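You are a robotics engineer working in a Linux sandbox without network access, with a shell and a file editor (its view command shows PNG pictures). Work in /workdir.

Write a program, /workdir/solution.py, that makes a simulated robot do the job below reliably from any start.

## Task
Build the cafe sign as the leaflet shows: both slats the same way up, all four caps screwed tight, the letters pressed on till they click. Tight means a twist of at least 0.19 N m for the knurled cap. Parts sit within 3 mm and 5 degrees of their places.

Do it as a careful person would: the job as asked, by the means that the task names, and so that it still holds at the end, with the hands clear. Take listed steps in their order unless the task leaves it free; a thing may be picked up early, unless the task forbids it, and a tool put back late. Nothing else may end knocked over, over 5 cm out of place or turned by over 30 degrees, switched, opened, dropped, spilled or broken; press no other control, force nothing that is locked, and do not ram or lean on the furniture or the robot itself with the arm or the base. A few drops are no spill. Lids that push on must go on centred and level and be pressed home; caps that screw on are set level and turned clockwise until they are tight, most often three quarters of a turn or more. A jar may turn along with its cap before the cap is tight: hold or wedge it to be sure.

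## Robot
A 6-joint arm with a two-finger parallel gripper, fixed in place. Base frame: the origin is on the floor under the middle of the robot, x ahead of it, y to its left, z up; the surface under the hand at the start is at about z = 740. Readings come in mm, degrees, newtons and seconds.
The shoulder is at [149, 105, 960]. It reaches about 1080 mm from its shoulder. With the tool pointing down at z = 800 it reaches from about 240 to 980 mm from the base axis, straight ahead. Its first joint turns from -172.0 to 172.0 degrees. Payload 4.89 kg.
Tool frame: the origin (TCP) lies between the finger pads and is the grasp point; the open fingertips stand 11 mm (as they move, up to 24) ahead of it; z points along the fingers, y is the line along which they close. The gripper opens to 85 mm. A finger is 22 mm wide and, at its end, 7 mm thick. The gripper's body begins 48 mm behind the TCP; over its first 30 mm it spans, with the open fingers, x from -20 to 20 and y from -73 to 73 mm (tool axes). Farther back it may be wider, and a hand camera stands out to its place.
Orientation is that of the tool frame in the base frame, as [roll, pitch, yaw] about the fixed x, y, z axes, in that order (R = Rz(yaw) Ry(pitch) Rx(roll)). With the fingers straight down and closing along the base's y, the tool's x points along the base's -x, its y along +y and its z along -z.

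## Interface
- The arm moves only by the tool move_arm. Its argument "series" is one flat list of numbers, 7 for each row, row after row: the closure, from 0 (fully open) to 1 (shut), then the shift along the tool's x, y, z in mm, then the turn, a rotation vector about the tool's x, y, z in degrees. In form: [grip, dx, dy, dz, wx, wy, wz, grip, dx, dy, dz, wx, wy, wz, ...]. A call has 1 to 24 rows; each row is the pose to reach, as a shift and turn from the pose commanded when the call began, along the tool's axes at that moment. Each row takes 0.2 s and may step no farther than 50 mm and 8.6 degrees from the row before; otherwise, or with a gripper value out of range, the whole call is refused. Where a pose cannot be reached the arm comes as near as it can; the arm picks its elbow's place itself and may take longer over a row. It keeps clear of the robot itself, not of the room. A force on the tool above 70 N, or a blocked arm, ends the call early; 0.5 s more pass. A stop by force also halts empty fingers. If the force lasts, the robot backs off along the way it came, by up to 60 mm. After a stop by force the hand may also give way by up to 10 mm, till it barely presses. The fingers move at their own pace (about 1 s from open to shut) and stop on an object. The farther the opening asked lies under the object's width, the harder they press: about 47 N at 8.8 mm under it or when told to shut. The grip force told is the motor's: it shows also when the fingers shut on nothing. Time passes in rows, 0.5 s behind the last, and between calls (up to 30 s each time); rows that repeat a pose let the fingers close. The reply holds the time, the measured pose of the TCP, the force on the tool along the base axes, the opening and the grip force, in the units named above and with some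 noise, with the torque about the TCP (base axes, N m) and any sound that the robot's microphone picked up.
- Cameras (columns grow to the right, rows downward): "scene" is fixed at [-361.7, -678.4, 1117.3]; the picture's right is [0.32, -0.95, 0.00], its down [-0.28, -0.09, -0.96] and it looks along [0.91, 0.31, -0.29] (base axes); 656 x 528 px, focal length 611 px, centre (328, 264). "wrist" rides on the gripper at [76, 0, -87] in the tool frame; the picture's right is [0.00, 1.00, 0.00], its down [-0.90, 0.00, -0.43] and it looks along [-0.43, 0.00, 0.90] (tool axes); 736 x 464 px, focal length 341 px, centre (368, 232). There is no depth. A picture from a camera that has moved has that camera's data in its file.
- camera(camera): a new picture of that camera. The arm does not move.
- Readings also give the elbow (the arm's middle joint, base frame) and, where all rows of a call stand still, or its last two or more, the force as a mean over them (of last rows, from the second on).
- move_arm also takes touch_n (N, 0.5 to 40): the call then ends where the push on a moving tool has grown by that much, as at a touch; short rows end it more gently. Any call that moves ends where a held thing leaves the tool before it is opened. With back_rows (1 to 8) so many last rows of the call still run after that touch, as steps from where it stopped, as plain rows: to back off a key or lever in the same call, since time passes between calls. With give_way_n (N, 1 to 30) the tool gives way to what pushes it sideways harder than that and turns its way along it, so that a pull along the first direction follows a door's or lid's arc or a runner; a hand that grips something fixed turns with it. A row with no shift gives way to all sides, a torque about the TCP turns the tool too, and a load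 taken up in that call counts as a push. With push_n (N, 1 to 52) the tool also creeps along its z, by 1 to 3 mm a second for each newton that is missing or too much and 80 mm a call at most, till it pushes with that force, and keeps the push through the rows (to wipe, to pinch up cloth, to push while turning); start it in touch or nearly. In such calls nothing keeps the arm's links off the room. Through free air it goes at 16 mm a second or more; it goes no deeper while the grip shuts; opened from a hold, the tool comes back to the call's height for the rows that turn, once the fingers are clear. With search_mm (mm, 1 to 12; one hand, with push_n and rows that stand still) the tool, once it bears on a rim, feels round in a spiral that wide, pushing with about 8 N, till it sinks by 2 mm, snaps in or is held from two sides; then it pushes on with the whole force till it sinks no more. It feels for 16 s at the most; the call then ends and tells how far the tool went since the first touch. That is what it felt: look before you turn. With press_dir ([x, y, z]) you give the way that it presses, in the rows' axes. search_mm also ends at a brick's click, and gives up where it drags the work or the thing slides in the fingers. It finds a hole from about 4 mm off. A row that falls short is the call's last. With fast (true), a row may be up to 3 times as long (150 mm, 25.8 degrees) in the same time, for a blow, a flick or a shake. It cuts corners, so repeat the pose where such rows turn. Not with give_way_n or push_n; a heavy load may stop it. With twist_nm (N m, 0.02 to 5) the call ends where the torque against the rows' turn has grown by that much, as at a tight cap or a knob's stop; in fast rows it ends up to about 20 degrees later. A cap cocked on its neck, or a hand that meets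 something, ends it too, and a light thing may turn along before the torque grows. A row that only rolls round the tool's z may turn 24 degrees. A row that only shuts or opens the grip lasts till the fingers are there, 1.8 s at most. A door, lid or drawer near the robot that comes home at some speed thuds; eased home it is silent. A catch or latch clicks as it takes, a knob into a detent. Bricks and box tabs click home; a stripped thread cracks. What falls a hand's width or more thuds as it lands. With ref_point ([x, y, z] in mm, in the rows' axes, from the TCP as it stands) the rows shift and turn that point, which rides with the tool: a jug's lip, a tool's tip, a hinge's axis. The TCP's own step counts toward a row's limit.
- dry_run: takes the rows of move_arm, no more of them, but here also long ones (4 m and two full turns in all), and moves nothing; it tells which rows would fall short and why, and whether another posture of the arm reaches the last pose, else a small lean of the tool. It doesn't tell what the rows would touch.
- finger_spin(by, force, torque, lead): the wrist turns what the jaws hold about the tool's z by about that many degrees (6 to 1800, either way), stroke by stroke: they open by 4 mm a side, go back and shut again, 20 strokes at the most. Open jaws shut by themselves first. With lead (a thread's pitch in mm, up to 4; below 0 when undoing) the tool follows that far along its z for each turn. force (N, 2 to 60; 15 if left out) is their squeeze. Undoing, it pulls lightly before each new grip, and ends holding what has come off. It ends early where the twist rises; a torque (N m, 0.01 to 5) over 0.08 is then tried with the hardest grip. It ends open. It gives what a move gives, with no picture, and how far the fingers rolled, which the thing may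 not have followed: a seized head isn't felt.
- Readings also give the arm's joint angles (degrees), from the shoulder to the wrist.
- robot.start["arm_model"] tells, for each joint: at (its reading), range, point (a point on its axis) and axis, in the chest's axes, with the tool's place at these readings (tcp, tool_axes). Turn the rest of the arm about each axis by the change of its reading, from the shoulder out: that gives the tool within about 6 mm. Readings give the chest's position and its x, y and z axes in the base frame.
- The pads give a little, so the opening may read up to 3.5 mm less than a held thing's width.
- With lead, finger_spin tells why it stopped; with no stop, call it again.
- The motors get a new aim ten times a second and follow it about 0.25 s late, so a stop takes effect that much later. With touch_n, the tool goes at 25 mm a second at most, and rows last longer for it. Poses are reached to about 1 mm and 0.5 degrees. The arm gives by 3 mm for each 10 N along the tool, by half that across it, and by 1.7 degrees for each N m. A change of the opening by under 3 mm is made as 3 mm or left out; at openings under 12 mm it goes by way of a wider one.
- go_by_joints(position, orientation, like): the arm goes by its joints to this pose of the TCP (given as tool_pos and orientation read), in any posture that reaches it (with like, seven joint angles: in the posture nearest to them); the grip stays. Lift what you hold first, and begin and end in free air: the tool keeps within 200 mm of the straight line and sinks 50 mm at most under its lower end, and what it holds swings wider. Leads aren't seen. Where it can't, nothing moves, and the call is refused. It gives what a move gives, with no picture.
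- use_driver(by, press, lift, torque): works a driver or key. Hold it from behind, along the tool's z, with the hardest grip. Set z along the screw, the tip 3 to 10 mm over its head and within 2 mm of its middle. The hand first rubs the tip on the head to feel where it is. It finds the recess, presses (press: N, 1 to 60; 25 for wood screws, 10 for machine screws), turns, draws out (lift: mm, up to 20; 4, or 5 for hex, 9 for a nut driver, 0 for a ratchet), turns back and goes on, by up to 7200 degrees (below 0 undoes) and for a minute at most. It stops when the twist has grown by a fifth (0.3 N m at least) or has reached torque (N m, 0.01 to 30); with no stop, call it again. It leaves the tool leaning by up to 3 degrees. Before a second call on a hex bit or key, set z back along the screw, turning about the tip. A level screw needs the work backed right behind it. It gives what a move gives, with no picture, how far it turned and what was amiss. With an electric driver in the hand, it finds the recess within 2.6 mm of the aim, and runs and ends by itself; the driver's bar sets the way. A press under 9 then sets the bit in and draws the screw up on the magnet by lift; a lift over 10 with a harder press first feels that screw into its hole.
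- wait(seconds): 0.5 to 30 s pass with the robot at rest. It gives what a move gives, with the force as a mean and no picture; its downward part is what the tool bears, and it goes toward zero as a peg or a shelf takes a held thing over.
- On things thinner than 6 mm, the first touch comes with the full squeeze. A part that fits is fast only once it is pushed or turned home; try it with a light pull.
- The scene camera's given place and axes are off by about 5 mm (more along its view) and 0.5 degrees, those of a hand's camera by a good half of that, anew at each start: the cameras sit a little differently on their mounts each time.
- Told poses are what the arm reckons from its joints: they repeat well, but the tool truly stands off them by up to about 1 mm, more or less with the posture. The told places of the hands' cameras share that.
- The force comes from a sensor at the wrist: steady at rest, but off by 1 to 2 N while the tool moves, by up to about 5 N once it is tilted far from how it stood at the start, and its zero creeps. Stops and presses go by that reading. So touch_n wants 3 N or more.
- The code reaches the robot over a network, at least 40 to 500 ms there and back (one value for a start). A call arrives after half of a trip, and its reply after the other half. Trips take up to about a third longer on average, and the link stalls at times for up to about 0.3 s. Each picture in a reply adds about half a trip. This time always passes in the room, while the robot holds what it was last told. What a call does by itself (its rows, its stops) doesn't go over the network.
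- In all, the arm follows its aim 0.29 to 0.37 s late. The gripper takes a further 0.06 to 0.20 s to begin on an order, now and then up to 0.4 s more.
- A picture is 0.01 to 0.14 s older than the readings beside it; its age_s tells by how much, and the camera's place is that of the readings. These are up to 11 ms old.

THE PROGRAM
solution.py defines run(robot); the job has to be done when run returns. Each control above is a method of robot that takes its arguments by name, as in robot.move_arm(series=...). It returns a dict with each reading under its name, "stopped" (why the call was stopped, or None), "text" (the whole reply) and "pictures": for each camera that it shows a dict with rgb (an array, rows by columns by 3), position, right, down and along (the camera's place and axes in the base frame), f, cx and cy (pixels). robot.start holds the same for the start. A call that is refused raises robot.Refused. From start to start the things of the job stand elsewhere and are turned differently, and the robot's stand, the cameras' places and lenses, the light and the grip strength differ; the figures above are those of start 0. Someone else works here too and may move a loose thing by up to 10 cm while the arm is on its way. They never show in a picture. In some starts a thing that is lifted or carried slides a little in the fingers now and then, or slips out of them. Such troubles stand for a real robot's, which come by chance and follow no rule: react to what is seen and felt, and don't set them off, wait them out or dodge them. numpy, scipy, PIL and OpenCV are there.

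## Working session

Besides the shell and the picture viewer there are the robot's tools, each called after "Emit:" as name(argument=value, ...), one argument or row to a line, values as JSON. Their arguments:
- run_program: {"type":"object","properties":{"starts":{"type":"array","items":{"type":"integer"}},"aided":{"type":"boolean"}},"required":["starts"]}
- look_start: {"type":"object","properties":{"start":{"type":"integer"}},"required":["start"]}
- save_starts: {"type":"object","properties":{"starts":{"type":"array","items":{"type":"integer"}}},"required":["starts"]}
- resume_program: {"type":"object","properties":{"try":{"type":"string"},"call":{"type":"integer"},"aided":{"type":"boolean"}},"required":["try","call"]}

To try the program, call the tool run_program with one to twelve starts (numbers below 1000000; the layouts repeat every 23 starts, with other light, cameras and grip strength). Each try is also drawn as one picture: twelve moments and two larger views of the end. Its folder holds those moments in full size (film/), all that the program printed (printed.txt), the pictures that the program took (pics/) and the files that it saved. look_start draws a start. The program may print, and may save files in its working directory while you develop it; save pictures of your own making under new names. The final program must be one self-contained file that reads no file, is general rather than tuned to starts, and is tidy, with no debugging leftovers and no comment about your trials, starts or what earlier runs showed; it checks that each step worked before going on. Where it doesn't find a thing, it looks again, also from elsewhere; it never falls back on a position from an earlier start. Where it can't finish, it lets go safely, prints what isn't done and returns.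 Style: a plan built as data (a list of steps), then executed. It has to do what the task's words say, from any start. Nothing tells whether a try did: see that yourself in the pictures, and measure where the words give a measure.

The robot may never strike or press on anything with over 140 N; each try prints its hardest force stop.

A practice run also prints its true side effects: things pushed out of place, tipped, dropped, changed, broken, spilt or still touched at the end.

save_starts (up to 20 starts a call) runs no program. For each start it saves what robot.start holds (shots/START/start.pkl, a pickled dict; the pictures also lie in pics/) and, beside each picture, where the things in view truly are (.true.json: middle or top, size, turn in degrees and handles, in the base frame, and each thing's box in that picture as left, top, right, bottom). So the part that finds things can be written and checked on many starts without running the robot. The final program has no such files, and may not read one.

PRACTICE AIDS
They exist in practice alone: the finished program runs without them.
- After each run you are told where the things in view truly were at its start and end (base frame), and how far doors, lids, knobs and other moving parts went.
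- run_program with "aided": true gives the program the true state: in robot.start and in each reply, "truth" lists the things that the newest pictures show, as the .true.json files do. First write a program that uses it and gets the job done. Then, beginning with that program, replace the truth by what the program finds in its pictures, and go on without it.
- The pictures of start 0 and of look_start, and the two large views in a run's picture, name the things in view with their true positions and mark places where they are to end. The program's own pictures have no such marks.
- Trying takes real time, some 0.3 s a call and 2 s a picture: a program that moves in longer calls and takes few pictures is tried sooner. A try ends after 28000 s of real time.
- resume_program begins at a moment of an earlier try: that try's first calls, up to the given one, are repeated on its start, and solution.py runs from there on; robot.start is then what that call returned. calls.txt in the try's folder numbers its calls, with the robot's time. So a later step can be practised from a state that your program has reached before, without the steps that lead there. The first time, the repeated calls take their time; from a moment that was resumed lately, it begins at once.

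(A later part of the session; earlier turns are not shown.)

```bash
cd /workdir && cat src/b_arm.py src/c_bench.py
```

```text
# ---------------------------------------------------------------- the arm

NEAREST = 290.0


class Arm:
    """Moves the hand to absolute poses and keeps the newest readings."""

    def __init__(self, robot):
        self.robot, self.table, self.sounds = robot, TABLE_HEIGHT, ""
        self.note(robot.start)
        self.opening = self.width
        model = robot.start["arm_model"]
        point, axis = np.array(model["point"]), np.array(model["axis"])
        self.shoulder = point[0] + robot.start["chest position"] - UP * TABLE_HEIGHT
        self.side_offset = (point[5] - point[0]) @ axis[1]
        self.links = [norm(np.cross(point[b] - point[a], axis[1])) for a, b in ((1, 3), (3, 4))]
        self.wrist_offset = abs((point[6] - point[5]) @ axis[5])
        self.hand_length = abs((model["tcp"] - point[5]) @ axis[6])

    def note(self, reply):
        self.reply, self.width = reply, reply["width"]
        self.sounds += str(reply.get("heard") or "")
        if reply.get("heard") or reply.get("stopped"): log('   reply', reply.get("heard"), (reply.get("stopped") or '')[:70], reply['tool_pos'], reply['force'], reply['wrist_torque'], reply['width'])  #DBG
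        self.pose = shift(*np.subtract(reply["tool_pos"], UP * self.table))
        self.pose[:3, :3] = Rotation.from_euler("xyz", reply["orientation"], degrees=True).as_matrix()

    def polar(self, point):
        """Bearing and distance of a point from the first joint's axis."""
        x, y = point[:2] - self.shoulder[:2]
        return np.degrees(np.arctan2(y, x)), np.hypot(x, y)

    def at_polar(self, bearing, distance, z):
        return apply(shift(*self.shoulder[:2]) @ turn(z=bearing), (distance, 0, z))

    def above(self, place, z):
        """The hand pointing down over a place, or as near as it gets, its camera on the robot's side."""
        bearing, distance = self.polar(place)
        return flat(*self.at_polar(bearing, np.clip(distance, NEAREST + 60, 820), z), bearing) @ HAND_DOWN

    def posture(self, pose):
        """How much more the arm could stretch at this pose, and how far its last joint is rolled."""
        wrist = apply(pose, -UP * self.hand_length)
        bearing, distance = self.polar(wrist)
        side = turn(z=bearing - np.degrees(np.arcsin(min(1, self.side_offset / distance))))[:3, 1]
        back = unit(np.cross(side, pose[:3, 2]))
        span = norm(np.cross(wrist + self.wrist_offset * back - self.shoulder, side))
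        roll = np.degrees(np.arctan2(back @ pose[:3, 1], back @ pose[:3, 0]))
        return sum(self.links) - span, roll

    def reaches(self, pose, spare=8.0):
        """Whether the arm gets there. Fingers that point far back at the robot would bring the forearm low."""
        (left, roll), (bearing, distance) = self.posture(pose), self.polar(pose[:3, 3])
        outward = turn(z=bearing)[:3, 0] @ pose[:3, 2]
        return left >= spare and abs(roll) < 169 and distance >= NEAREST and outward > 0.8 * pose[2, 2]

    def follow(self, poses, **options):
        """Runs through the poses, one a row. Tells whether it got to the last."""
        closure = float(np.clip(1 - self.opening / 85, 0, 1))
        origin = self.pose
        for first in range(0, len(poses), 24):
            rows = poses[first:first + 24]
            series = [float(v) for row in rows for v in (closure, *twist_of(inv(origin) @ row))]
            self.note(self.robot.move_arm(series=series, **options))
            if self.reply["stopped"]:
                return False
            origin = rows[-1]
        return True

    def slide(self, way, step=20.0, rest=0, **options):
        """Moves straight without turning."""
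        count = int(norm(way) / step) + 1
        poses = [shift(*np.multiply(way, k / count)) @ self.pose for k in range(1, count + 1)]
        return self.follow(poses + poses[-1:] * rest, **options)

    def set_opening(self, opening):
        self.opening = opening
        self.follow([self.pose] * 2)

    def roll(self, angle, **options):
        """Turns the hand about its own axis; clockwise from above, if it points down."""
        steps = np.linspace(0, angle, int(abs(angle) / 23.5) + 2)[1:]
        return self.follow([self.pose @ turn(z=step) for step in steps], **options)

    def settle(self, target, near=0.3, straight=0.15):
        """Takes out what a move has left over. The arm skips tiny moves, so each gets a detour."""
        for _ in range(8):
            spin = twist_of(inv(self.pose) @ target)[3:]
            log('   spin', spin)  #DBG
            if norm(spin * [0.4, 0.4, 1]) <= straight:
                break
            self.follow([self.pose @ turn(*spin - 1.5 * unit(spin))])
            self.follow([self.pose @ turn(*twist_of(inv(self.pose) @ target)[3:])] * 2)
        for _ in range(5):
            way = target[:3, 3] - self.pose[:3, 3]
            log('   way', way, twist_of(inv(self.pose) @ target)[3:])  #DBG
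            if norm(way * [1, 1, 0.2]) <= near:
                break
            if way[2] > -1.5:
                self.slide(way + 3 * UP, rest=1)
            self.slide(target[:3, 3] - self.pose[:3, 3], rest=2)

    def attitude(self, pose):
        """Heading and lean of the hand. The heading is counted so that it never wraps the last joint."""
        lean = swing(-UP, pose[:3, 2])
        joint = self.polar(pose[:3, 3])[0] + self.posture(pose)[1]
        return np.r_[joint + wrap(yaw_of(turn(*-lean) @ pose @ HAND_DOWN) - joint), lean]

    def route(self, start, end):
        """Rows along the straight line between two poses, bent round the robot where it comes near."""
        a, b = (np.r_[pose[:3, 3], self.attitude(pose)] for pose in (start, end))
        count = int(max(norm((b - a)[:3]) / 40, norm((b - a)[3:]) / 7.5)) + 1
        rows = []
        for row in np.linspace(a, b, count + 1)[1:]:
            bearing, distance = self.polar(row)
            place = self.at_polar(bearing, max(distance, NEAREST), row[2])
            rows.append(shift(*place) @ turn(*row[4:]) @ turn(z=row[3]) @ HAND_DOWN)
        return rows

    def path(self, stops, height):
        """Rows that rise to the height, pass over the stops and come down at the last one."""
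        raised = [shift(z=max(0, height - pose[2, 3])) @ pose for pose in (self.pose, *stops)]
        poses = [self.pose, *raised, stops[-1]]
        rows = [row for a, b in zip(poses, poses[1:]) if not np.allclose(a, b) for row in self.route(a, b)]
        return rows + poses[-1:] * 2


# ---------------------------------------------------------------- what is on the bench

CRUISE, LOOKOUT, SURVEY_HEIGHT = 100.0, 160.0, 305.0
CAMERA_IN_TOOL = np.array([76.4, 0.0, -87.4])
STUDS = grid([-STUD_X, STUD_X], [-STUD_Y, STUD_Y], [BOARD.height])


@dataclass(frozen=True)
class Seat:
    """A part's place on the board.

    The part rests `perch` above it on the tips of its studs or pins, and `rest` above it once it
    is on them but not yet fastened.
    """
    shape: Prism
    x: float
    y: float
    z: float
    perch: float
    rest: float = 0.0

    def on(self, board, gap=0.0):
        return board @ shift(self.x, self.y, self.z + gap)


WHITE_SEAT, TEAL_SEAT = Seat(WHITE_SLAT, 0, STUD_Y, 38, 14), Seat(TEAL_SLAT, 0, -STUD_Y, 38, 14)


class Bench:
    """Looks at the bench and keeps track of what lies where."""

    def __init__(self, robot):
        self.robot, self.arm = robot, Arm(robot)
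        told = View(robot.start["pictures"]["wrist"]).told
        self.camera, self.gain = shift(*CAMERA_IN_TOOL @ self.arm.pose[:3, :3].T @ told[:3, :3]), 1.0
        self.board = self.table = self.held = None
        self.loose, self.fitted, self.leaflet, self.racks = [], [], [], []
        self.surveys, self.poor_spots = 0, []

    def travel(self, *stops, height=CRUISE):
        """Moves the hand over the stops to the last one, by a detour if the leaflet stands in the way."""
        arm, points = self.arm, hand_points(85)[::3]
        height = max(height, CRUISE + max(lean_of(pose) for pose in (arm.pose, *stops)) - 30)
        for inward in (0, 60, 120, 180, 240):
            via = [shift(*turn(z=arm.polar(pose[:3, 3])[0])[:3, 0] * -inward) @ pose for pose in (arm.pose, *stops)]
            rows = arm.path([*via, stops[-1]], height)
            room = [min((thing.distance(apply(row, points)).min() for thing in self.leaflet), default=99)
                    for row in (arm.pose, *rows)]
            if min(room) >= min(20, room[0] - 2, room[-1] - 2):
                break
        if inward: log(' detour', inward, min(room), room[0], room[-1])  #DBG
        if not arm.follow(rows):
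            raise Setback(f"the arm was stopped on its way ({arm.reply['stopped']})")

    def look(self, pose=None, height=CRUISE):
        """A picture from the wrist, taken at rest, here or with the hand at the given pose."""
        if pose is not None:
            self.travel(pose, height=height)
        self.arm.note(self.robot.wait(seconds=0.5))
        picture = self.robot.camera(camera="wrist")["pictures"]["wrist"]
        keep(picture, self)  #DBG
        return View(picture, self.camera, self.gain, self.arm.pose, self.arm.width)

    def in_hand(self):
        return [Thing(self.held.shape, self.arm.pose @ self.held.pose)] if self.held else []

    def on_board(self):
        return ([Thing(STUD, self.board @ shift(*stud)) for stud in STUDS]
                + [Thing(seat.shape, seat.on(self.board)) for seat in self.fitted])

    def obstacles(self):
        return [Thing(BOARD, self.board), *self.on_board(), *self.loose, *self.leaflet, *self.racks]

    def clearances(self, hand, opening, part=None):
        """How near the hand at this pose comes to the table and to each thing but the part."""
        points = apply(hand, hand_points(opening))
        others = [thing for thing in self.obstacles() if thing is not part and not (
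            thing.shape is RACK and part and thing.distance(part.place) < 20)]
        return np.array([5 * points[:, 2].min(), *(thing.distance(points).min() for thing in others)])

    def circle_round(self, place):
        """Close views of a place from as many sides as the arm gets to."""
        arm, poses = self.arm, []
        arm.opening = 85
        for heading in arm.polar(place)[0] + spread(135, 15):
            hands = (flat(*place[:2], CRUISE + place[2] / 2, heading) @ shift(-back) @ HAND_DOWN for back in (45, 100, 155, 210))
            poses += islice((hand for hand in hands if arm.reaches(hand) and self.clearances(hand, 85).min() > 20), 1)
        picks = np.unique(np.linspace(0, len(poses) - 1, 4).round().astype(int)) if poses else ()
        return [self.look(poses[i]) for i in picks]

    def table_spots(self, nearest, farthest):
        """Points that are surely on the table, since they lie among the things that were found on it."""
        points = lattice(self.board[:3, 3], 800, 20).reshape(-1, 3)
        distance = norm(points[:, :2] - self.arm.shoulder[:2], axis=1)
        return points[(self.table.find_simplex(points[:, :2]) >= 0) & (nearest < distance) & (distance < farthest)]

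    def note_small(self, view):
        """Notes the small parts in this view, in place of what older or poorer views showed there."""
        covers = [thing for thing in self.obstacles() if thing not in self.loose or not thing.shape.small]
        found = find_small(view, [thing for thing in covers if thing.shape is not RACK] + self.in_hand())
        for thing in found:
            rivals = [old for old in self.loose if old.shape.small and old.distance(thing.place) < 6]
            if all(thing.blur < max(old.blur, 1.0) for old in rivals):
                self.loose = [old for old in self.loose if old not in rivals] + [thing]

    def note_slats(self, views, centre, half):
        """Notes the slats that are still loose, on their rack or off it."""
        for seat in (TEAL_SEAT, WHITE_SEAT):
            for level in () if seat in self.fitted else (RACK.height, 0.0):
                pose = spot_large(views, seat.shape, centre, half, level, self.leaflet)
                if pose is not None and self.note_slat(views, seat.shape, pose):
                    break

    def note_slat(self, views, shape, pose):
        slat = fit_large(views, shape, pose)
        log(' slat', shape.name, twist_of(slat.pose), slat.support)  #DBG
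        if slat.support > 0.55:
            self.loose = [old for old in self.loose if old.shape is not shape] + [slat]
        return slat.support > 0.55

    def survey(self):
        """Looks over the bench from two rings of places, which differ from one survey to the next."""
        arm, scene = self.arm, View(self.robot.start["pictures"]["scene"])
        middle = arm.polar(scene.on_level(scene.centre, 0)[0] if self.board is None else self.board[:3, 3])[0]
        aside, ahead = [(0, 0), (14, 60), (-14, -60)][self.surveys % 3]
        way = 1 if arm.polar(arm.pose[:3, 3])[0] < middle else -1
        self.surveys, arm.opening = self.surveys + 1, 85
        views = [self.look(arm.above(arm.at_polar(middle + aside + way * bearing, 450 + ahead, 0), SURVEY_HEIGHT), SURVEY_HEIGHT)
                 for bearing in spread(45, 45)]
        if self.table is None:
            balance = TABLE_COLOUR / np.median(views[1].rgb[views[1].free > 0], 0)
            self.gain *= balance
            for view in views:
                view.rgb *= balance
        centre = self.spot_board(views, arm.at_polar(middle, 650, 0), 750)
        middle = middle if centre is None else arm.polar(centre[:3, 3])[0]
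        places = [arm.at_polar(middle + aside - way * bearing, 750 + ahead, 0) for bearing in spread(48, 24)]
        views += [self.look(arm.above(place, SURVEY_HEIGHT)) for place in places if wood_share(views, place) > 0.5]
        board = self.spot_board(views, arm.at_polar(middle, 650, 0), 750)
        if board is None:
            raise Setback("the board is not to be seen")
        self.board, self.loose = board, []
        foot = spot_large(views, LEAFLET, board[:3, 3], 600)
        if foot is not None:
            self.leaflet = [Thing(LEAFLET, foot @ LEAFLET_FROM_FOOT)]
        self.note_slats(views, board[:3, 3], 650)
        for view in views:
            self.note_small(view)
        if self.table is None:
            self.racks = racks_under([slat for slat in self.loose if slat.place[2] > 8])
            sure = [thing for thing in self.obstacles() if thing.support > 0.8 and thing.shape is not LEAFLET]
            self.table = Delaunay(np.vstack([apply(thing.pose, thing.shape.corners)[:, :2] for thing in sure]))
        log('survey', len(views), twist_of(board), [(t.shape.name, *t.place[:2].round().tolist(), round(t.support, 2)) for t in self.loose])  #DBG

    def calibrate_camera(self):
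        """Looks at one bare spot of the table from all sides."""
        spots = self.table_spots(430, 740)
        room = np.min([np.minimum(thing.distance(spots) * (4 if thing.shape.small else 1), 260)
                       for thing in self.obstacles() + self.poor_spots], 0)
        room[np.min([thing.distance(spots) for thing in self.leaflet], 0, initial=999) < 180] = 0
        spot = spots[room.argmax()]
        self.poor_spots.append(Thing(CAP, shift(*spot)))
        frame = flat(*spot, self.arm.polar(spot)[0])
        self.travel(frame @ flat(0, 0, SURVEY_HEIGHT, 60) @ HAND_DOWN, height=0)
        views = [self.look(frame @ turn(*lean) @ flat(0, 0, distance, roll) @ HAND_DOWN) for *lean, roll, distance in (
            (0, 0, 135, 120), (25, 0, 60, 150), (0, 0, 0, 100), (0, -25, 0, 150),
            (0, 20, 0, 150), (-25, 0, -60, 150), (0, 0, -135, 120))]
        self.camera, level = calibrate(views, self.camera, spot, self.obstacles())
        self.arm.table += level
        self.arm.note(self.arm.reply)
        bare = [rgb[seen] for rgb, seen in (view.colours(lattice(spot, 120, 5), self.obstacles()) for view in views)]
        self.gain *= TABLE_COLOUR / np.median(np.vstack(bare), 0)

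    def spot_board(self, views, centre, half):
        """The board's pose, found anew by its colour or by that of the white slat on it; or None."""
        seat = WHITE_SEAT if WHITE_SEAT in self.fitted else Seat(BOARD, 0, 0, 0, 0)
        pose = spot_large(views, seat.shape, centre, half, seat.z, self.leaflet + self.in_hand())
        if pose is None:
            return None
        pose = fit_large(views, seat.shape, pose, self.in_hand()).pose
        if self.board is not None and pose[:3, 0] @ self.board[:3, 0] < 0:
            pose = pose @ turn(z=180)
        return pose @ inv(seat.on(np.eye(4)))

    def track_board(self, view, slack=SLIDING):
        """Corrects the board's pose, and tells whether it is still about where it was."""
        slats = [Thing(seat.shape, seat.on(np.eye(4))) for seat in self.fitted if not seat.shape.small]
        sign = Stack([Thing(BOARD, np.eye(4)), *slats])
        seen = fit([view], sign, self.board, slack, self.on_board() + self.in_hand() + self.loose, WIDE)
        log(' board', twist_of(inv(self.board) @ seen.pose)[[0, 1, 5]], seen.support); draw(view, [Thing(m.shape, seen.pose @ m.pose) for m in sign.members], 'board', self.on_board() + self.in_hand())  #DBG
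        if seen.support > 0.5:
            self.board = seen.pose
        return seen.support > 0.5

    def view_board(self):
        """Looks across the whole board, after searching for it if it has been moved."""
        arm = self.arm
        for _ in range(2):
            poses = [self.board @ turn(z=yaw) @ shift(x, 0, LOOKOUT) @ HAND_DOWN
                     for x in (0, -30, 30, -60, 60, -100, 100, -150, 150) for yaw in (90, -90)]
            poses = [pose for pose in poses if arm.reaches(pose) and abs(arm.posture(pose)[1]) < 115]
            if poses:
                view = self.look(min(poses[:2], key=lambda pose: norm(pose - self.board @ shift(z=LOOKOUT))
                                     + abs(arm.attitude(pose)[0] - arm.attitude(arm.pose)[0]) / 20))
                if self.track_board(view):
                    return view
            view = self.look(arm.above(self.board[:3, 3], SURVEY_HEIGHT))
            board = self.spot_board([view], self.board[:3, 3], 400)
            if board is not None:
                self.board = board
            elif not self.held:
                self.survey()
        raise Setback("the board is not where it was")

    def view_part(self, view, seat, gap):
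        """The part at a seat as this view shows it, and whether it sits there as it should."""
        shape, pose = seat.shape, seat.on(self.board, gap)
        covers = [thing for thing in self.on_board() if norm(thing.place - seat.on(self.board)[:3, 3]) > 1]
        part = fit([view], shape, pose, (3, 3, 0, 0, 0, 3) if shape.small else (3, 3, 5, 1, 3, 3), covers, WIDE)
        off = twist_of(inv(pose) @ part.pose)
        log(' check', shape.name, off, part.support); draw(view, [part], 'check', covers)  #DBG
        return part, part.support > 0.5 and norm(off[:3]) < 2.8 and norm(off[3:5]) < 1.5 and abs(off[5]) < 4

    def sits(self, view, seat, gap=0.0):
        """Whether the part sits at its seat. Where this view leaves a doubt, two closer ones decide."""
        if self.view_part(view, seat, gap)[1]:
            return True
        self.arm.opening = 85
        for roll in (45, -45):
            view = self.look(self.arm.above(seat.on(self.board)[:3, 3], CRUISE + 20) @ turn(z=roll))
            if self.track_board(view) and self.view_part(view, seat, gap)[1]:
                return True
        return False
```

```bash
cd /workdir && sed -n 1,260p src/d_build.py
```

```text
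# ---------------------------------------------------------------- handling the parts

PLAY, SQUEEZE = 10.0, 12.0
CAP_TORQUE = 0.28


@dataclass
class Grasp:
    """The hand's pose in the frame of a part, the part's width there, and its side that is to end up on top.

    A direct grasp lets the part go on to its seat; after any other it is set down and taken anew.
    """
    hand: np.ndarray
    width: float
    up: np.ndarray
    cost: float
    direct: bool = False


def pinches(shape):
    """Where a shape can be pinched: a frame closing along its y, the width, how low the tips may go, a cost."""
    middle = shape.height / 2
    if not shape.small:
        return [(flat(x, 0, middle, yaw), 52, floor, 3 * abs(x) + 40 * (floor + 11))
                for x, yaw, floor in grid(spread(40, 20), [0, 180], [-11, -5, 1])]
    if shape.round:
        across = [(flat(0, 0, middle, yaw), 2 * shape.radius, 3, 0) for yaw in range(0, 360, 10)]
    else:
        across = [(flat(-7 if shape is LETTERS["F"] else 0, 0, middle, yaw), 40, 3, 0) for yaw in (0, 180)]
        across += [(flat(0, y, middle, yaw), 32, 3, 150)
                   for y, yaw in grid([12] if shape is LETTERS["F"] else [12, -12], [90, -90])]
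    solid = 0 if shape.round or shape is LETTERS["A"] else -7
    return across + [(shift(solid, 0, middle) @ turn(x=side), shape.height, 3, 200) for side in (90, -90)]


def turns_left(shape, up):
    """How many quarter turns a part with this side on top is from upright. An F stands on its stem's side only."""
    if abs(up[2]) > 0.5:
        return 0 if up[2] > 0 else np.inf
    return 1 if shape.small and (shape is not LETTERS["F"] or up[0] > 0.5) else np.inf


def grasps(part):
    """The ways to take a part so that the hand stays above ground both here and where it is set down."""
    shape, top = part.shape, part.pose[2, :3]
    for pinch, width, floor, cost in pinches(shape):
        ups = [up for up in (*pinch[:3, [0, 2]].T, *-pinch[:3, [0, 2]].T) if turns_left(shape, up) < 2]
        reach, points = tip_reach(width), hand_points(width)
        for angle in np.arange(0, 360, 7.5):
            aimed = pinch @ turn(y=angle) @ shift(z=max(8, shape.height / 2 - floor) - reach)
            for up in ups if aimed[:3, 2] @ top < -0.49 else ():
                hand, leans = aimed, np.degrees(np.arccos(np.clip(-np.array([top, up]) @ aimed[:3, 2], -1, 1)))
                for way in (top, up) if shape.small else (up,):
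                    lack = (shape.corners @ way).min() + floor - (apply(hand, points) @ way).min()
                    hand = shift(*way * max(0, lack)) @ hand
                x, y, z = apply(inv(hand), pinch[:3, 3])
                if leans[1] < 61 and abs(x) < 10 and abs(y) < 2 and z < reach + 6:
                    effort = 4 * leans.sum() + 10 * max(0, z - reach) + 1000 * turns_left(shape, up)
                    yield Grasp(hand, width, up, cost + effort)


class Builder(Bench):
    """The actions that the plan is made of. Each raises Setback unless it has seen or felt its result."""

    def strain(self, hand, width, part=None):
        """How awkward it is to bring the open hand down to this pose; infinite if it can't be done."""
        if not all(self.arm.reaches(shift(z=z) @ hand) for z in (0, 90)):
            return np.inf
        room = self.clearances(hand, width + PLAY, part)
        if room.min() < 0.5:
            return np.inf
        return abs(self.arm.posture(hand)[1]) / 2 + 3 * (np.maximum(10 - room, 0) ** 2).sum()

    def plan_grasp(self, part, seat):
        """The best grasp of a part that is meant for this seat, or None."""
        arm, chosen = self.arm, None
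        for grasp in sorted(grasps(part), key=lambda grasp: grasp.cost):
            if chosen and grasp.cost > chosen.cost:
                break
            there, shape = seat.on(self.board) @ grasp.hand, part.shape
            grasp.direct = (shape.round or arm.reaches(there)) and (not shape.small or part.standing and lean_of(there) < 1)
            grasp.cost += self.strain(part.pose @ grasp.hand, grasp.width, part)
            grasp.cost += abs(arm.posture(there)[1]) / 4 * (not shape.round) if grasp.direct else 600
            if grasp.cost < (chosen.cost if chosen else np.inf):
                chosen = grasp
        return chosen

    def approach(self, seat):
        """Finds a part for the seat and makes sure of it from close by. Gives it with its grasp."""
        arm, shape, surveyed = self.arm, seat.shape, False
        for _ in range(10):
            guesses = [thing for thing in self.loose if thing.shape is shape] or [
                thing for thing in self.loose if thing.shape.tone is shape.tone is ORANGE and thing.blur > 0.8]
            plans = [(guess, grasp) for guess in guesses if (grasp := self.plan_grasp(guess, seat))]
            if not plans:
                if surveyed:
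                    break
                self.survey()
                surveyed = True
                continue
            guess, grasp = min(plans, key=lambda plan: plan[1].cost - 300 * plan[0].support)
            arm.opening = grasp.width + PLAY
            backed = [guess.pose @ grasp.hand @ shift(x, 0, -80) for x in (-30, 0)]
            view = self.look(next(filter(arm.reaches, backed), backed[-1]))
            slats = [thing for thing in self.loose if not thing.shape.small]
            self.loose.remove(guess)
            self.note_small(view)
            for slat in () if shape.small else slats:
                self.note_slat([view], slat.shape, slat.pose)
            there = [thing for thing in self.loose if norm(thing.place - guess.place) < 12]
            log(' approach', shape.name, guess.place, lean_of(guess.pose @ grasp.hand), grasp.cost, [(t.shape.name, t.place - guess.place, t.support) for t in there]); draw(view, there, 'approach')  #DBG
            if there and there[0].shape is shape and (grasp := self.plan_grasp(there[0], seat)):
                return there[0], grasp
            if not there:
                self.look_round(guess.place)
        raise Setback(f"no {shape.name} was found where the hand can take it")

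    def look_round(self, place):
        """Notes what lies round a place from which a part has gone."""
        self.arm.opening = 85
        view = self.look(self.arm.above(place, SURVEY_HEIGHT))
        self.note_slats([view], place, 400)
        self.note_small(view)

    def grips(self, width):
        return -4 < self.arm.width - width < 2.5 and self.arm.reply["grasp_force"] > 5

    def pick_up(self, part, grasp):
        arm, hand = self.arm, part.pose @ grasp.hand
        above = shift(z=apply(part.pose, part.shape.corners)[:, 2].max() + 6 - apply(hand, hand_points(grasp.width))[:, 2].min()) @ hand
        arm.opening = grasp.width + PLAY
        self.travel(above)
        arm.settle(above, 0.7, 0.7)
        if not arm.slide(hand[:3, 3] - arm.pose[:3, 3], 4, touch_n=6):
            if arm.pose[2, 3] > hand[2, 3] + 3:
                raise Setback(f"the fingers met something beside the {part.shape.name}")
        arm.set_opening(grasp.width - SQUEEZE)
        view = self.look()
        seen = fit([view], part.shape, part.pose, reaches=WIDE) if grasp.direct else Thing(part.shape, arm.pose @ inv(grasp.hand))
        log(' gripped', lean_of(hand), arm.width, arm.reply['grasp_force'], twist_of(inv(part.pose) @ seen.pose)[[0, 1, 5]], seen.support, arm.posture(arm.pose)); draw(view, [seen], 'grip')  #DBG
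        if not self.grips(grasp.width) or seen.support < 0.35:
            raise Setback(f"the fingers did not get the {part.shape.name}")
        self.loose.remove(part)
        self.held = Thing(part.shape, inv(arm.pose) @ seen.pose, seen.support)
        self.grasp, self.taken_from = grasp, seen.pose

    def let_go(self):
        self.held = None
        self.arm.set_opening(min(85, self.arm.width + PLAY + 1))

    def free_place(self, seat):
        """A pose on the table for the held part, clear of all else, from which it is easy to take it again."""
        arm, shape = self.arm, self.held.shape
        stance = turn(*swing(self.grasp.up, UP)) @ shift(z=-shape.height / 2)
        stance = shift(z=-apply(stance, shape.corners)[:, 2].min()) @ stance
        spots = self.table_spots(430, 830)
        room = np.min([thing.distance(spots) for thing in self.obstacles()], 0)
        for spot in spots[np.argsort(norm(spots - arm.pose[:3, 3], axis=1) - 20 * np.minimum(room, 70))[:120:4]]:
            choices = []
            for yaw in range(0, 360, 30):
                part = Thing(shape, flat(*spot, yaw) @ stance)
                strain = self.strain(part.pose @ self.grasp.hand, self.grasp.width)
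                if strain < 150 and (grasp := self.plan_grasp(part, seat)) and grasp.up[2] > 0.5:
                    choices.append((strain + grasp.cost, part.pose))
            if choices:
                return min(choices, key=lambda choice: choice[0])[1]
        return self.taken_from

    def set_down(self, seat):
        """Puts a small part on a free spot within easy reach, and a slat back where it came from."""
        arm, held = self.arm, self.held
        place = self.free_place(seat) if held.shape.small else self.taken_from
        self.carry(shift(z=16) @ place @ inv(held.pose))
        arm.slide(-19 * UP, 2, touch_n=4)
        log(' set down', twist_of(inv(place) @ arm.pose @ held.pose), place[:3, 3], lean_of(arm.pose))  #DBG
        self.let_go()
        self.loose.append(Thing(held.shape, place, 1.0, 1.0))

    def carry(self, hand):
        """Takes the held part to where the hand has this pose. A slat is turned well clear of the leaflet."""
        arm, stops = self.arm, [hand]
        if not self.held.shape.small and norm(twist_of(inv(arm.pose) @ hand)[3:]) > 15:
            bearing, distance = arm.polar(self.board[:3, 3])
            place = arm.at_polar(bearing, min(distance, max(600, distance - 90)), CRUISE)
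            stops = [shift(*place - pose[:3, 3]) @ pose for pose in (arm.pose, hand)] + stops
        self.travel(*stops)

    def fetch(self, seat):
        """Takes a part for the seat. One that can't go there as it lies is first put down better."""
        self.seat = seat
        for _ in range(7):
            part, grasp = self.approach(seat)
            self.pick_up(part, grasp)
            if grasp.direct:
                return
            self.set_down(seat)
        raise Setback(f"the {seat.shape.name} can't be held the way that its seat needs")

    def track_held(self, view):
        """Corrects the held part's pose in the hand, since it may have slid."""
        arm, held, shape = self.arm, self.held, self.held.shape
        if not self.grips(self.grasp.width):
            raise Setback(f"the {shape.name} is no longer in the fingers")
        poses = [shift(z=-drop) @ arm.pose @ held.pose for drop in range(-2, 15, 2)]
        sunk = best(fit([view], shape, pose, (0.1, 0.1, 3, 0, 0, 1) if shape.small else (1, 1, 3, 1, 3, 1)) for pose in poses)
        turned = best(fit([view], shape, pose, (0.1, 0.1, 3, 6, 6, 3), reaches=WIDE) for pose in poses)
        seen = turned if turned.support > sunk.support + 0.2 else sunk
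        log(' held', twist_of(inv(arm.pose @ held.pose) @ sunk.pose), sunk.support, twist_of(inv(arm.pose @ held.pose) @ turned.pose), turned.support); draw(view, [seen], 'held')  #DBG
        if seen.support < 0.5 * held.support:
            raise Setback(f"the {shape.name} has turned in the fingers")
        held.pose = inv(arm.pose) @ seen.pose

    def over_stud(self, seat):
        """A heading for the hand over a stud from which the camera sees both edges of that corner."""
        outward = np.degrees(np.arctan2(np.sign(seat.y), np.sign(seat.x)))
        hands = {aside: seat.on(self.board, 25) @ turn(z=outward + 180 + aside) @ HAND_DOWN for aside in spread(90, 45)}
        return hands[min(hands, key=lambda aside: abs(self.arm.posture(hands[aside])[1]) + 0.7 * abs(aside))]

    def line_up(self, seat, nudge):
        """Holds the part just above the tips of its studs or pins, as the camera sees both."""
        arm, shape, spin = self.arm, seat.shape, np.eye(4)
        for _ in range(3):
            if shape.round:
                spin = turn(z=yaw_of(inv(self.board) @ self.over_stud(seat) @ self.held.pose))
            hover = seat.on(self.board, seat.perch + 14) @ spin @ inv(self.held.pose)
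            if not arm.reaches(hover, 3):
                raise Setback(f"the seat of the {shape.name} is out of reach")
            self.carry(hover)
            view = self.look()
            self.track_held(view)
            before = self.board
            if self.track_board(view, SLIDING if shape.small else (0, 3, 0, 0, 0, 1)) and (
                    shape.small or norm(twist_of(inv(before) @ self.board)) < 2):
                break
            self.view_board()
        else:
            raise Setback("the board keeps moving")
        board = self.board if shape.small else before
        if shape.tone is ORANGE:
            covers = [thing for thing in self.on_board() if thing.shape.small] + self.in_hand()
            slat = fit([view], WHITE_SLAT, WHITE_SEAT.on(board), (3, 3, 0.3, 0, 0, 1), covers)
            log(' print', twist_of(inv(WHITE_SEAT.on(board)) @ slat.pose), slat.support)  #DBG
            board = slat.pose @ inv(WHITE_SEAT.on(np.eye(4))) if slat.support > 0.5 else board
        if shape is SPACER: st = fit([view], STUD, seat.on(board), (2, 2, 0, 0, 0, 0), self.in_hand()); log(' stud', (inv(arm.pose) @ st.pose)[:2, 3] - (inv(arm.pose) @ seat.on(board))[:2, 3], st.support)  #DBG
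        hand = seat.on(board, seat.perch + 4) @ flat(*nudge) @ spin @ inv(self.held.pose)
        arm.settle(hand, 0.35, 0.7 if shape.small else 0.2)
        log(' lined', twist_of(inv(seat.on(board) @ spin) @ arm.pose @ self.held.pose), arm.posture(arm.pose))  #DBG

    def gap(self, seat):
        return (self.arm.pose @ self.held.pose)[2, 3] - seat.z

    def engaged(self, seat):
        """Whether the held part has gone down over its studs or pins."""
        enough = min(seat.rest + 3, (seat.rest + seat.perch) / 2)
        if self.gap(seat) > enough:
            self.track_held(self.look())
        log(' gap', self.gap(seat), self.arm.reply['force'], self.arm.reply['wrist_torque'])  #DBG
        return self.gap(seat) <= enough
```

```bash
cd /workdir && sed -n 261,480p src/d_build.py; cat build.sh dev/ed.py dev/lg.sh dev/show.py dev/fake.py dev/t10.py
```

```text
    def insert(self, seat):
        """Lowers the held part on to its seat, feeling for the studs or pins if it lands on them."""
        arm = self.arm
        for nudge in ((0, 0, 0, 0), (0.8, 0, 0, 0), (-0.8, 0, 0, 0), (0, 0.6, 0, 0.3), (0, -0.6, 0, -0.3)):
            self.line_up(seat, nudge)
            arm.slide((seat.rest - 2.5 - self.gap(seat)) * UP, 1.8, touch_n=4)
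            if self.engaged(seat):
                return
            arm.follow([arm.pose] * 2, push_n=6, search_mm=2.5)
            log(' searched', arm.reply['text'][:200].replace('\n', ' '))  #DBG
            if self.engaged(seat):
                return
        raise Setback(f"the {seat.shape.name} does not go down on to its seat")

    def push_till_click(self, forces):
        for force in forces:
            if "snap" not in self.arm.sounds:
                self.arm.follow([self.arm.pose] * 5, push_n=force)
                log(' push', force, self.arm.pose[:3, 3], self.arm.reply['force'])  #DBG
        self.arm.follow([self.arm.pose] * 3, push_n=2)
        return "snap" in self.arm.sounds

    def mount(self, seat):
        """Brings a part to its seat and makes sure that it stays there."""
        if seat not in self.fitted:
            self.draw_board_near()
            self.fetch(seat)
            self.arm.sounds = ""
            self.insert(seat)
            if seat.shape.tone is ORANGE:
                self.push_till_click((18, 32))
            self.let_go()
            self.fitted.append(seat)
        if not self.sits(self.view_board(), seat, seat.rest * (seat.shape is CAP)):
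            self.fitted.remove(seat)
            raise Setback(f"the {seat.shape.name} is not seen in its place")

    def hand_over(self, hand):
        """Brings the open hand to a pose over a fitted part, with a last look at the board on the way."""
        relative = inv(self.board) @ hand
        if not self.track_board(self.look(shift(z=8) @ hand)):
            self.view_board()
            raise Setback("the board has been moved")
        self.arm.settle(self.board @ relative, 0.3, 0.6)

    def press_home(self, seat):
        """Presses on a letter with the fingertips, unless it has clicked already."""
        arm = self.arm
        if "snap" in arm.sounds:
            return
        hands = [seat.on(self.board, 22) @ grasp.hand for grasp in grasps(Thing(seat.shape, np.eye(4))) if grasp.cost < 1]
        arm.opening = 24
        self.hand_over(min(hands, key=lambda hand: abs(arm.posture(hand)[1])))
        arm.slide(-14 * UP, 2, touch_n=4)
        if not self.push_till_click((30, 42, 52, 52)):
            raise Setback(f"the {seat.shape.name} did not click")

    def tighten(self, seat):
        """Runs a cap down its thread in long turns of the wrist, then tries it with the full twist."""
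        arm, width = self.arm, 2 * CAP.radius
        hand = seat.on(self.board, 25 + tip_reach(width)) @ HAND_DOWN
        arm.opening = width + PLAY
        self.hand_over(hand @ turn(z=arm.posture(hand)[1] - 162))
        if not arm.slide(-21 * UP, 4, touch_n=6):
            raise Setback("the fingers met something beside the cap")
        for _ in range(8):
            arm.set_opening(width - 5)
            free = arm.roll(324, twist_nm=0.2, push_n=4)
            log(' stroke', free, arm.pose[:3, 3], arm.posture(arm.pose)[1], arm.reply['force'], arm.reply['wrist_torque'], arm.width, arm.reply['grasp_force'])  #DBG
            if not free:
                break
            arm.set_opening(width + PLAY)
            arm.roll(-324)
        for _ in range(2):
            arm.note(self.robot.finger_spin(by=720, force=15, torque=CAP_TORQUE, lead=1.0))
            log(' spin', arm.pose[:3, 3], arm.reply.get('fingers rolled'), arm.reply.get('strokes'))  #DBG
            if "torque asked" in (arm.reply["stopped"] or ""):
                break
        else:
            raise Setback("the cap does not get tight")
        self.let_go()
        if not self.sits(self.view_board(), seat):
            raise Setback("the cap is not seen down on the slat")

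    def out_of_reach(self, board):
        """By how much each stud lies too far off for an upright hand above it."""
        return np.array([12 - self.arm.posture(board @ shift(x, y, CRUISE) @ HAND_DOWN)[0] for x, y, _ in STUDS])

    def plan_pull(self):
        """The stud and the pull on it that bring the board nearest without running it into anything."""
        choices = []
        for stud in apply(self.board, STUDS[self.out_of_reach(self.board) < 75]):
            bearing, lever = self.arm.polar(stud)[0], stud - self.board[:3, 3]
            for aside, length in grid(spread(60, 15), [15, 30, 45]):
                pull = turn(z=bearing + aside)[:3, 0] * -length
                spin = np.degrees(np.cross(lever, pull)[2] / (lever @ lever + 150 ** 2))
                board = flat(*stud + pull, spin) @ shift(*-stud) @ self.board
                rim = apply(board, BOARD.rim.points + 17 * UP)
                hits = [thing for thing in self.loose + self.racks + self.leaflet if thing.distance(rim).min() < min(
                    20 if thing.shape.small else 12, thing.distance(apply(self.board @ inv(board), rim)).min() - 1)]
                cost = norm(np.maximum(self.out_of_reach(board) + 6, 0)) + 0.1 * length + 0.02 * self.arm.polar(stud)[1]
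                choices.append((cost + sum(10 if thing.shape.small else 100 for thing in hits), stud, pull))
        if not choices:
            raise Setback("the board is out of reach")
        return min(choices, key=lambda choice: choice[0])[1:]

    def draw_board_near(self):
        """Draws the board in by its studs, no farther than an upright hand needs to reach them all."""
        arm = self.arm
        for _ in range(8):
            if self.out_of_reach(self.board).max() <= 0:
                return
            stud, pull = self.plan_pull()
            tips = flat(*stud[:2], 49 if self.fitted else 34, arm.polar(stud)[0])
            hands = [tips @ turn(y=-lean) @ HAND_DOWN @ shift(z=-tip_reach(0)) for lean in (0, 12, 24)]
            hand = next((hand for hand in hands if arm.reaches(shift(z=45) @ hand)), hands[-1])
            log(' pull', self.out_of_reach(self.board), stud, pull, tilt_of(hand))  #DBG
            arm.opening = 2 * CAP.radius + PLAY
            self.travel(shift(z=24) @ hand)
            arm.settle(shift(z=24) @ hand, 0.7, 1.0)
            if arm.slide(-24 * UP, 4, touch_n=6):
                arm.set_opening(0)
                arm.slide(pull, 5, rest=1, touch_n=30)
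                self.let_go()
            self.note_small(self.view_board())
        raise Setback("the board does not come within reach")

    def face_board(self):
        """Chooses the sign's top, the board being the same both ways: the slats need not be turned far."""
        self.view_board()
        ways = [turn(z=self.arm.polar(self.board[:3, 3])[0] - 90)] + [t.pose for t in self.loose if not t.shape.small]
        if sum(way[:3, 0] @ self.board[:3, 0] for way in ways) < 0:
            self.board = self.board @ turn(z=180)

    def inspect(self):
        self.arm.opening = 85
        view = self.view_board()
        amiss = [seat.shape.name for seat in self.fitted
                 if seat.shape is not SPACER and not self.sits(view, seat)]
        if amiss:
            raise Setback(f"not seen in place: {', '.join(amiss)}")

    def recover(self):
        """Empties the hand safely and lifts it clear. Looks for a part that has fallen out of it."""
        arm = self.arm
        arm.note(self.robot.wait(seconds=1.0))
        fallen = self.held and not self.grips(self.grasp.width)
        if self.held and not fallen:
            self.set_down(self.seat)
        else:
            self.let_go()
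        arm.slide(max(0.0, CRUISE - arm.pose[2, 3]) * UP)
        if fallen:
            self.look_round(arm.pose[:3, 3])
            log('FALLEN', [(t.shape.name, *t.place[:2].round().tolist(), round(t.support, 2)) for t in self.loose])  #DBG

    def withdraw(self):
        bearing, distance = self.arm.polar(self.arm.pose[:3, 3])
        self.travel(self.arm.above(self.arm.at_polar(bearing, min(distance, 550), 0), SURVEY_HEIGHT), height=LOOKOUT)


# ---------------------------------------------------------------- the plan

@dataclass
class Step:
    goal: str
    action: Callable
    arguments: tuple = ()


def make_plan():
    corners = {f"{row} {side}": (x, y) for row, y in (("upper", STUD_Y), ("lower", -STUD_Y))
               for side, x in (("left", -STUD_X), ("right", STUD_X))}
    plan = [Step("find the board and the parts", Builder.survey),
            Step("calibrate the wrist camera", Builder.calibrate_camera),
            Step("choose the top of the sign", Builder.face_board),
            Step("have all studs within reach", Builder.draw_board_near)]
    for corner, (x, y) in corners.items():
        plan.append(Step(f"put a spacer on the {corner} stud", Builder.mount, (Seat(SPACER, x, y, 18, 34),)))
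    plan += [Step("lay the white slat on the upper studs", Builder.mount, (WHITE_SEAT,)),
             Step("lay the teal slat on the lower studs", Builder.mount, (TEAL_SEAT,))]
    for corner, (x, y) in corners.items():
        seat = Seat(CAP, x, y, 43, 9, 3.4)
        plan += [Step(f"set a cap on the {corner} stud", Builder.mount, (seat,)),
                 Step(f"screw the {corner} cap tight", Builder.tighten, (seat,))]
    for name, x in LETTER_X.items():
        seat = Seat(LETTERS[name], x, STUD_Y, 43, 6, 1.2)
        plan += [Step(f"set the letter {name} on its pins", Builder.mount, (seat,)),
                 Step(f"press the letter {name} till it clicks", Builder.press_home, (seat,))]
    return plan + [Step("check the finished sign", Builder.inspect)]


def attempt(builder, action, *arguments):
    """Runs an action and tells whether it worked."""
    try:
        action(builder, *arguments)
        return True
    except (Setback, builder.robot.Refused) as trouble:
        print(f"Setback: {trouble}")
        return False


def carry_out(builder, step, tries=3):
    for _ in range(tries):
        log('STEP', step.goal)  #DBG
        if attempt(builder, step.action, *step.arguments):
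            return True
        any(attempt(builder, Builder.recover) for _ in range(3))
    return False


def run(robot):
    robot = Spy(robot)  #DBG
    builder, plan = Builder(robot), make_plan()
    while plan and carry_out(builder, plan[0]):
        plan.pop(0)
    attempt(builder, Builder.withdraw)
    print("Not done: " + "; ".join(step.goal for step in plan) if plan else "The sign is built.")
#!/bin/bash
# build.sh [final]
cd /workdir
if [ "$1" = final ]; then cat src/a_core.py src/a_see.py src/b_arm.py src/c_bench.py src/d_build.py | grep -v '#DBG' > solution.py
else cat src/a_core.py src/a_see.py src/b_arm.py src/c_bench.py src/d_build.py dev/dbg.py $1 > solution.py; fi
cat src/a_core.py src/a_see.py src/b_arm.py src/c_bench.py src/d_build.py dev/dbg.py > dev/full.py
python3 -c "exec(open('solution.py').read()); make_plan()" && wc -l solution.py
def sub(f,a,b,n=1):
    f='/workdir/src/'+f; s=open(f).read()
    assert s.count(a)>=1, ('missing',f,a[:70])
    assert n==0 or s.count(a)==n, ('many',f,a[:70],s.count(a))
    open(f,'w').write(s.replace(a,b))
def between(f,a,b,new):
    """replace from a up to (not including) b"""
    f='/workdir/src/'+f; s=open(f).read(); i=s.index(a); j=s.index(b,i+1) if b else len(s)
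    open(f,'w').write(s[:i]+new+s[j:])
#!/bin/bash
# lg.sh run  -> compact log
d=$(ls -d /workdir/runs/*$([[ $1 == *_* ]] && echo $1 || echo _start$1) | tail -1)
sed -E 's/stopped in row [0-9]*: //; s/the force on the tool changed by as much as was aske?/touch/; s/ +reply None//; s/-?0\.00([] ])/0\1/g; s/(\.[0-9])0([] ])/\1\2/g; s/ 0\./ ./g; s/-0\./-./g' $d/log.txt | cut -c1-${2:-170}
"""show.py cols scale run:pic[:crop] ..."""
exec(open('dev/full.py').read())
import sys,glob
SH={s.name:s for s in [v for v in globals().values() if isinstance(v,Prism)]+list(LETTERS.values())}
def loadall(f):
    out=[]
    try:
        h=open(f,'rb')
        while True: out.append(pickle.load(h))
    except (EOFError,FileNotFoundError): return out
def rundir(r): return sorted(glob.glob(f'runs/*{r}' if '_' in r else f'runs/*_start{r}'))[-1]
_c={}
def getview(r,n):
    if r not in _c: _c[r]=loadall(rundir(r)+'/views.pkl')
    v=_c[r][n-1]; v['pic']['rgb']=cv2.imdecode(v['pic']['png'],1); w=View(v['pic'],v['camera'],v['gain'],v['tool'],v['width']); w.d=v; del v['pic']['rgb']; return w
if sys.argv[0].endswith('show.py'):
    L=[]; sc=float(sys.argv[2])
    for a in sys.argv[3:]:
        r,n,*c=a.split(':'); v=getview(r,int(n)); im=overlay(v,[],2); P=None
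        for p,tag,T,C in loadall(rundir(r)+'/draws.pkl'):
            if p==int(n):
                im=overlay(v,[(SH[k],q) for k,q in T if k in SH],2,None,[Thing(SH[k],q) for k,q in C],im)
                if T and tag!='board': P=v.project(apply(T[0][1],[0,0,8]))*2
        if c: im=cv2.getRectSubPix(im,(int(c[0]),)*2,tuple(float(x) for x in ((2*int(c[1]),2*int(c[2])) if len(c)>1 else P if P is not None else (736,500))))
        im=cv2.resize(im,None,fx=sc,fy=sc,interpolation=cv2.INTER_AREA); cv2.putText(im,a,(3,14),0,.5,(0,255,255),1); L.append(im)
    cv2.imwrite('dev/a.jpg',tile(L,int(sys.argv[1])))
import sys; sys.argv=['x']; exec(open('dev/show.py').read())
import time
class R0:
    class Refused(Exception): pass
    def __init__(s,n): s.start=pickle.load(open(f'shots/{n%23}/start.pkl','rb'))
def bench(r,n):
    b=Builder(R0(int(r.split('start')[-1]))); d=getview(r,n).d; b.board=d['board']; b.camera=d['camera']; b.gain=d['gain']; T=[Thing(SH[k],p) for k,p in d['things']]
    b.leaflet=[t for t in T if t.shape is LEAFLET]; b.racks=racks_under([t for t in T if t.shape is RACK])
    seats=list({st.arguments[0]:0 for st in make_plan() if st.arguments})
    b.fitted=[s for s in seats if any(t.shape is s.shape and np.allclose(t.pose,s.on(b.board)) for t in T)]
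    b.loose=[t for t in T if t.shape not in (LEAFLET,RACK,BOARD,STUD) and not any(np.allclose(t.pose,s.on(b.board)) for s in b.fitted)]
    T0=[Thing(SH[k],p) for k,p in getview(r,12).d['things']]
    b.table=Delaunay(np.vstack([apply(t.pose,t.shape.corners)[:,:2] for t in T0 if t.shape is not LEAFLET])); b.arm.pose=d['tool']; b.seats={s.shape:s for s in seats}
    return b
def cases(pat='runs/*/log.txt'):
    out=[]
    for f in sorted(glob.glob(pat)):
        for l in open(f):
            w=l.split()
            if len(w)>3 and w[3]=='CASE': out.append((f.split('/')[1],SH[w[4].replace('_',' ')],int(w[5]),int(w[6]),np.array(w[7:10],float),np.array(w[10:12]+[0],float)))
    return out
def crop(v,P,mm=70,out=200,items=()):
    im=overlay(v,items,2); c=v.project(np.array(P,float))*2; n=int(2*mm*v.focal/apply(inv(v.pose),P)[2])
    return cv2.resize(cv2.getRectSubPix(im,(n,n),tuple(map(float,c))),(out,out),interpolation=cv2.INTER_AREA)
import sys; A=sys.argv[1:]
exec(open('dev/fake.py').read())
from multiprocessing import Pool
C=cases(); quiet=not A
if quiet: log=lambda *a:None
def one(i):
    r,s,a,b,c,_=C[i]
    if c[2]<0: return None
    V=[getview(r,n) for n in range(a+1,b+1)]; B=bench(r,a); t=time.time()
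    p=find_fallen(V,s,c+[12,-15,0],[o for o in B.obstacles() if o.shape is not RACK])
    ims=[crop(v,c,70,150,[(s,p.pose)] if p else []) for v in V[:2]]; cv2.putText(ims[0],str(i),(3,14),0,.5,(0,255,255),1)
    return f'{i} {s.name[-6:]} z{c[2]:.0f} '+(f's{p.support:.2f} e{norm(p.middle-c):.1f} tilt{tilt_of(p.pose):.0f}' if p else 'NONE')+f' {time.time()-t:.0f}s',ims
cv2.setNumThreads(1)
R=[x for x in Pool(1 if A else 2).map(one,[int(a) for a in A] or range(len(C))) if x]
print(' | '.join(x[0] for x in R)); cv2.imwrite('dev/a.jpg',tile(sum((x[1] for x in R),[]),12))
```

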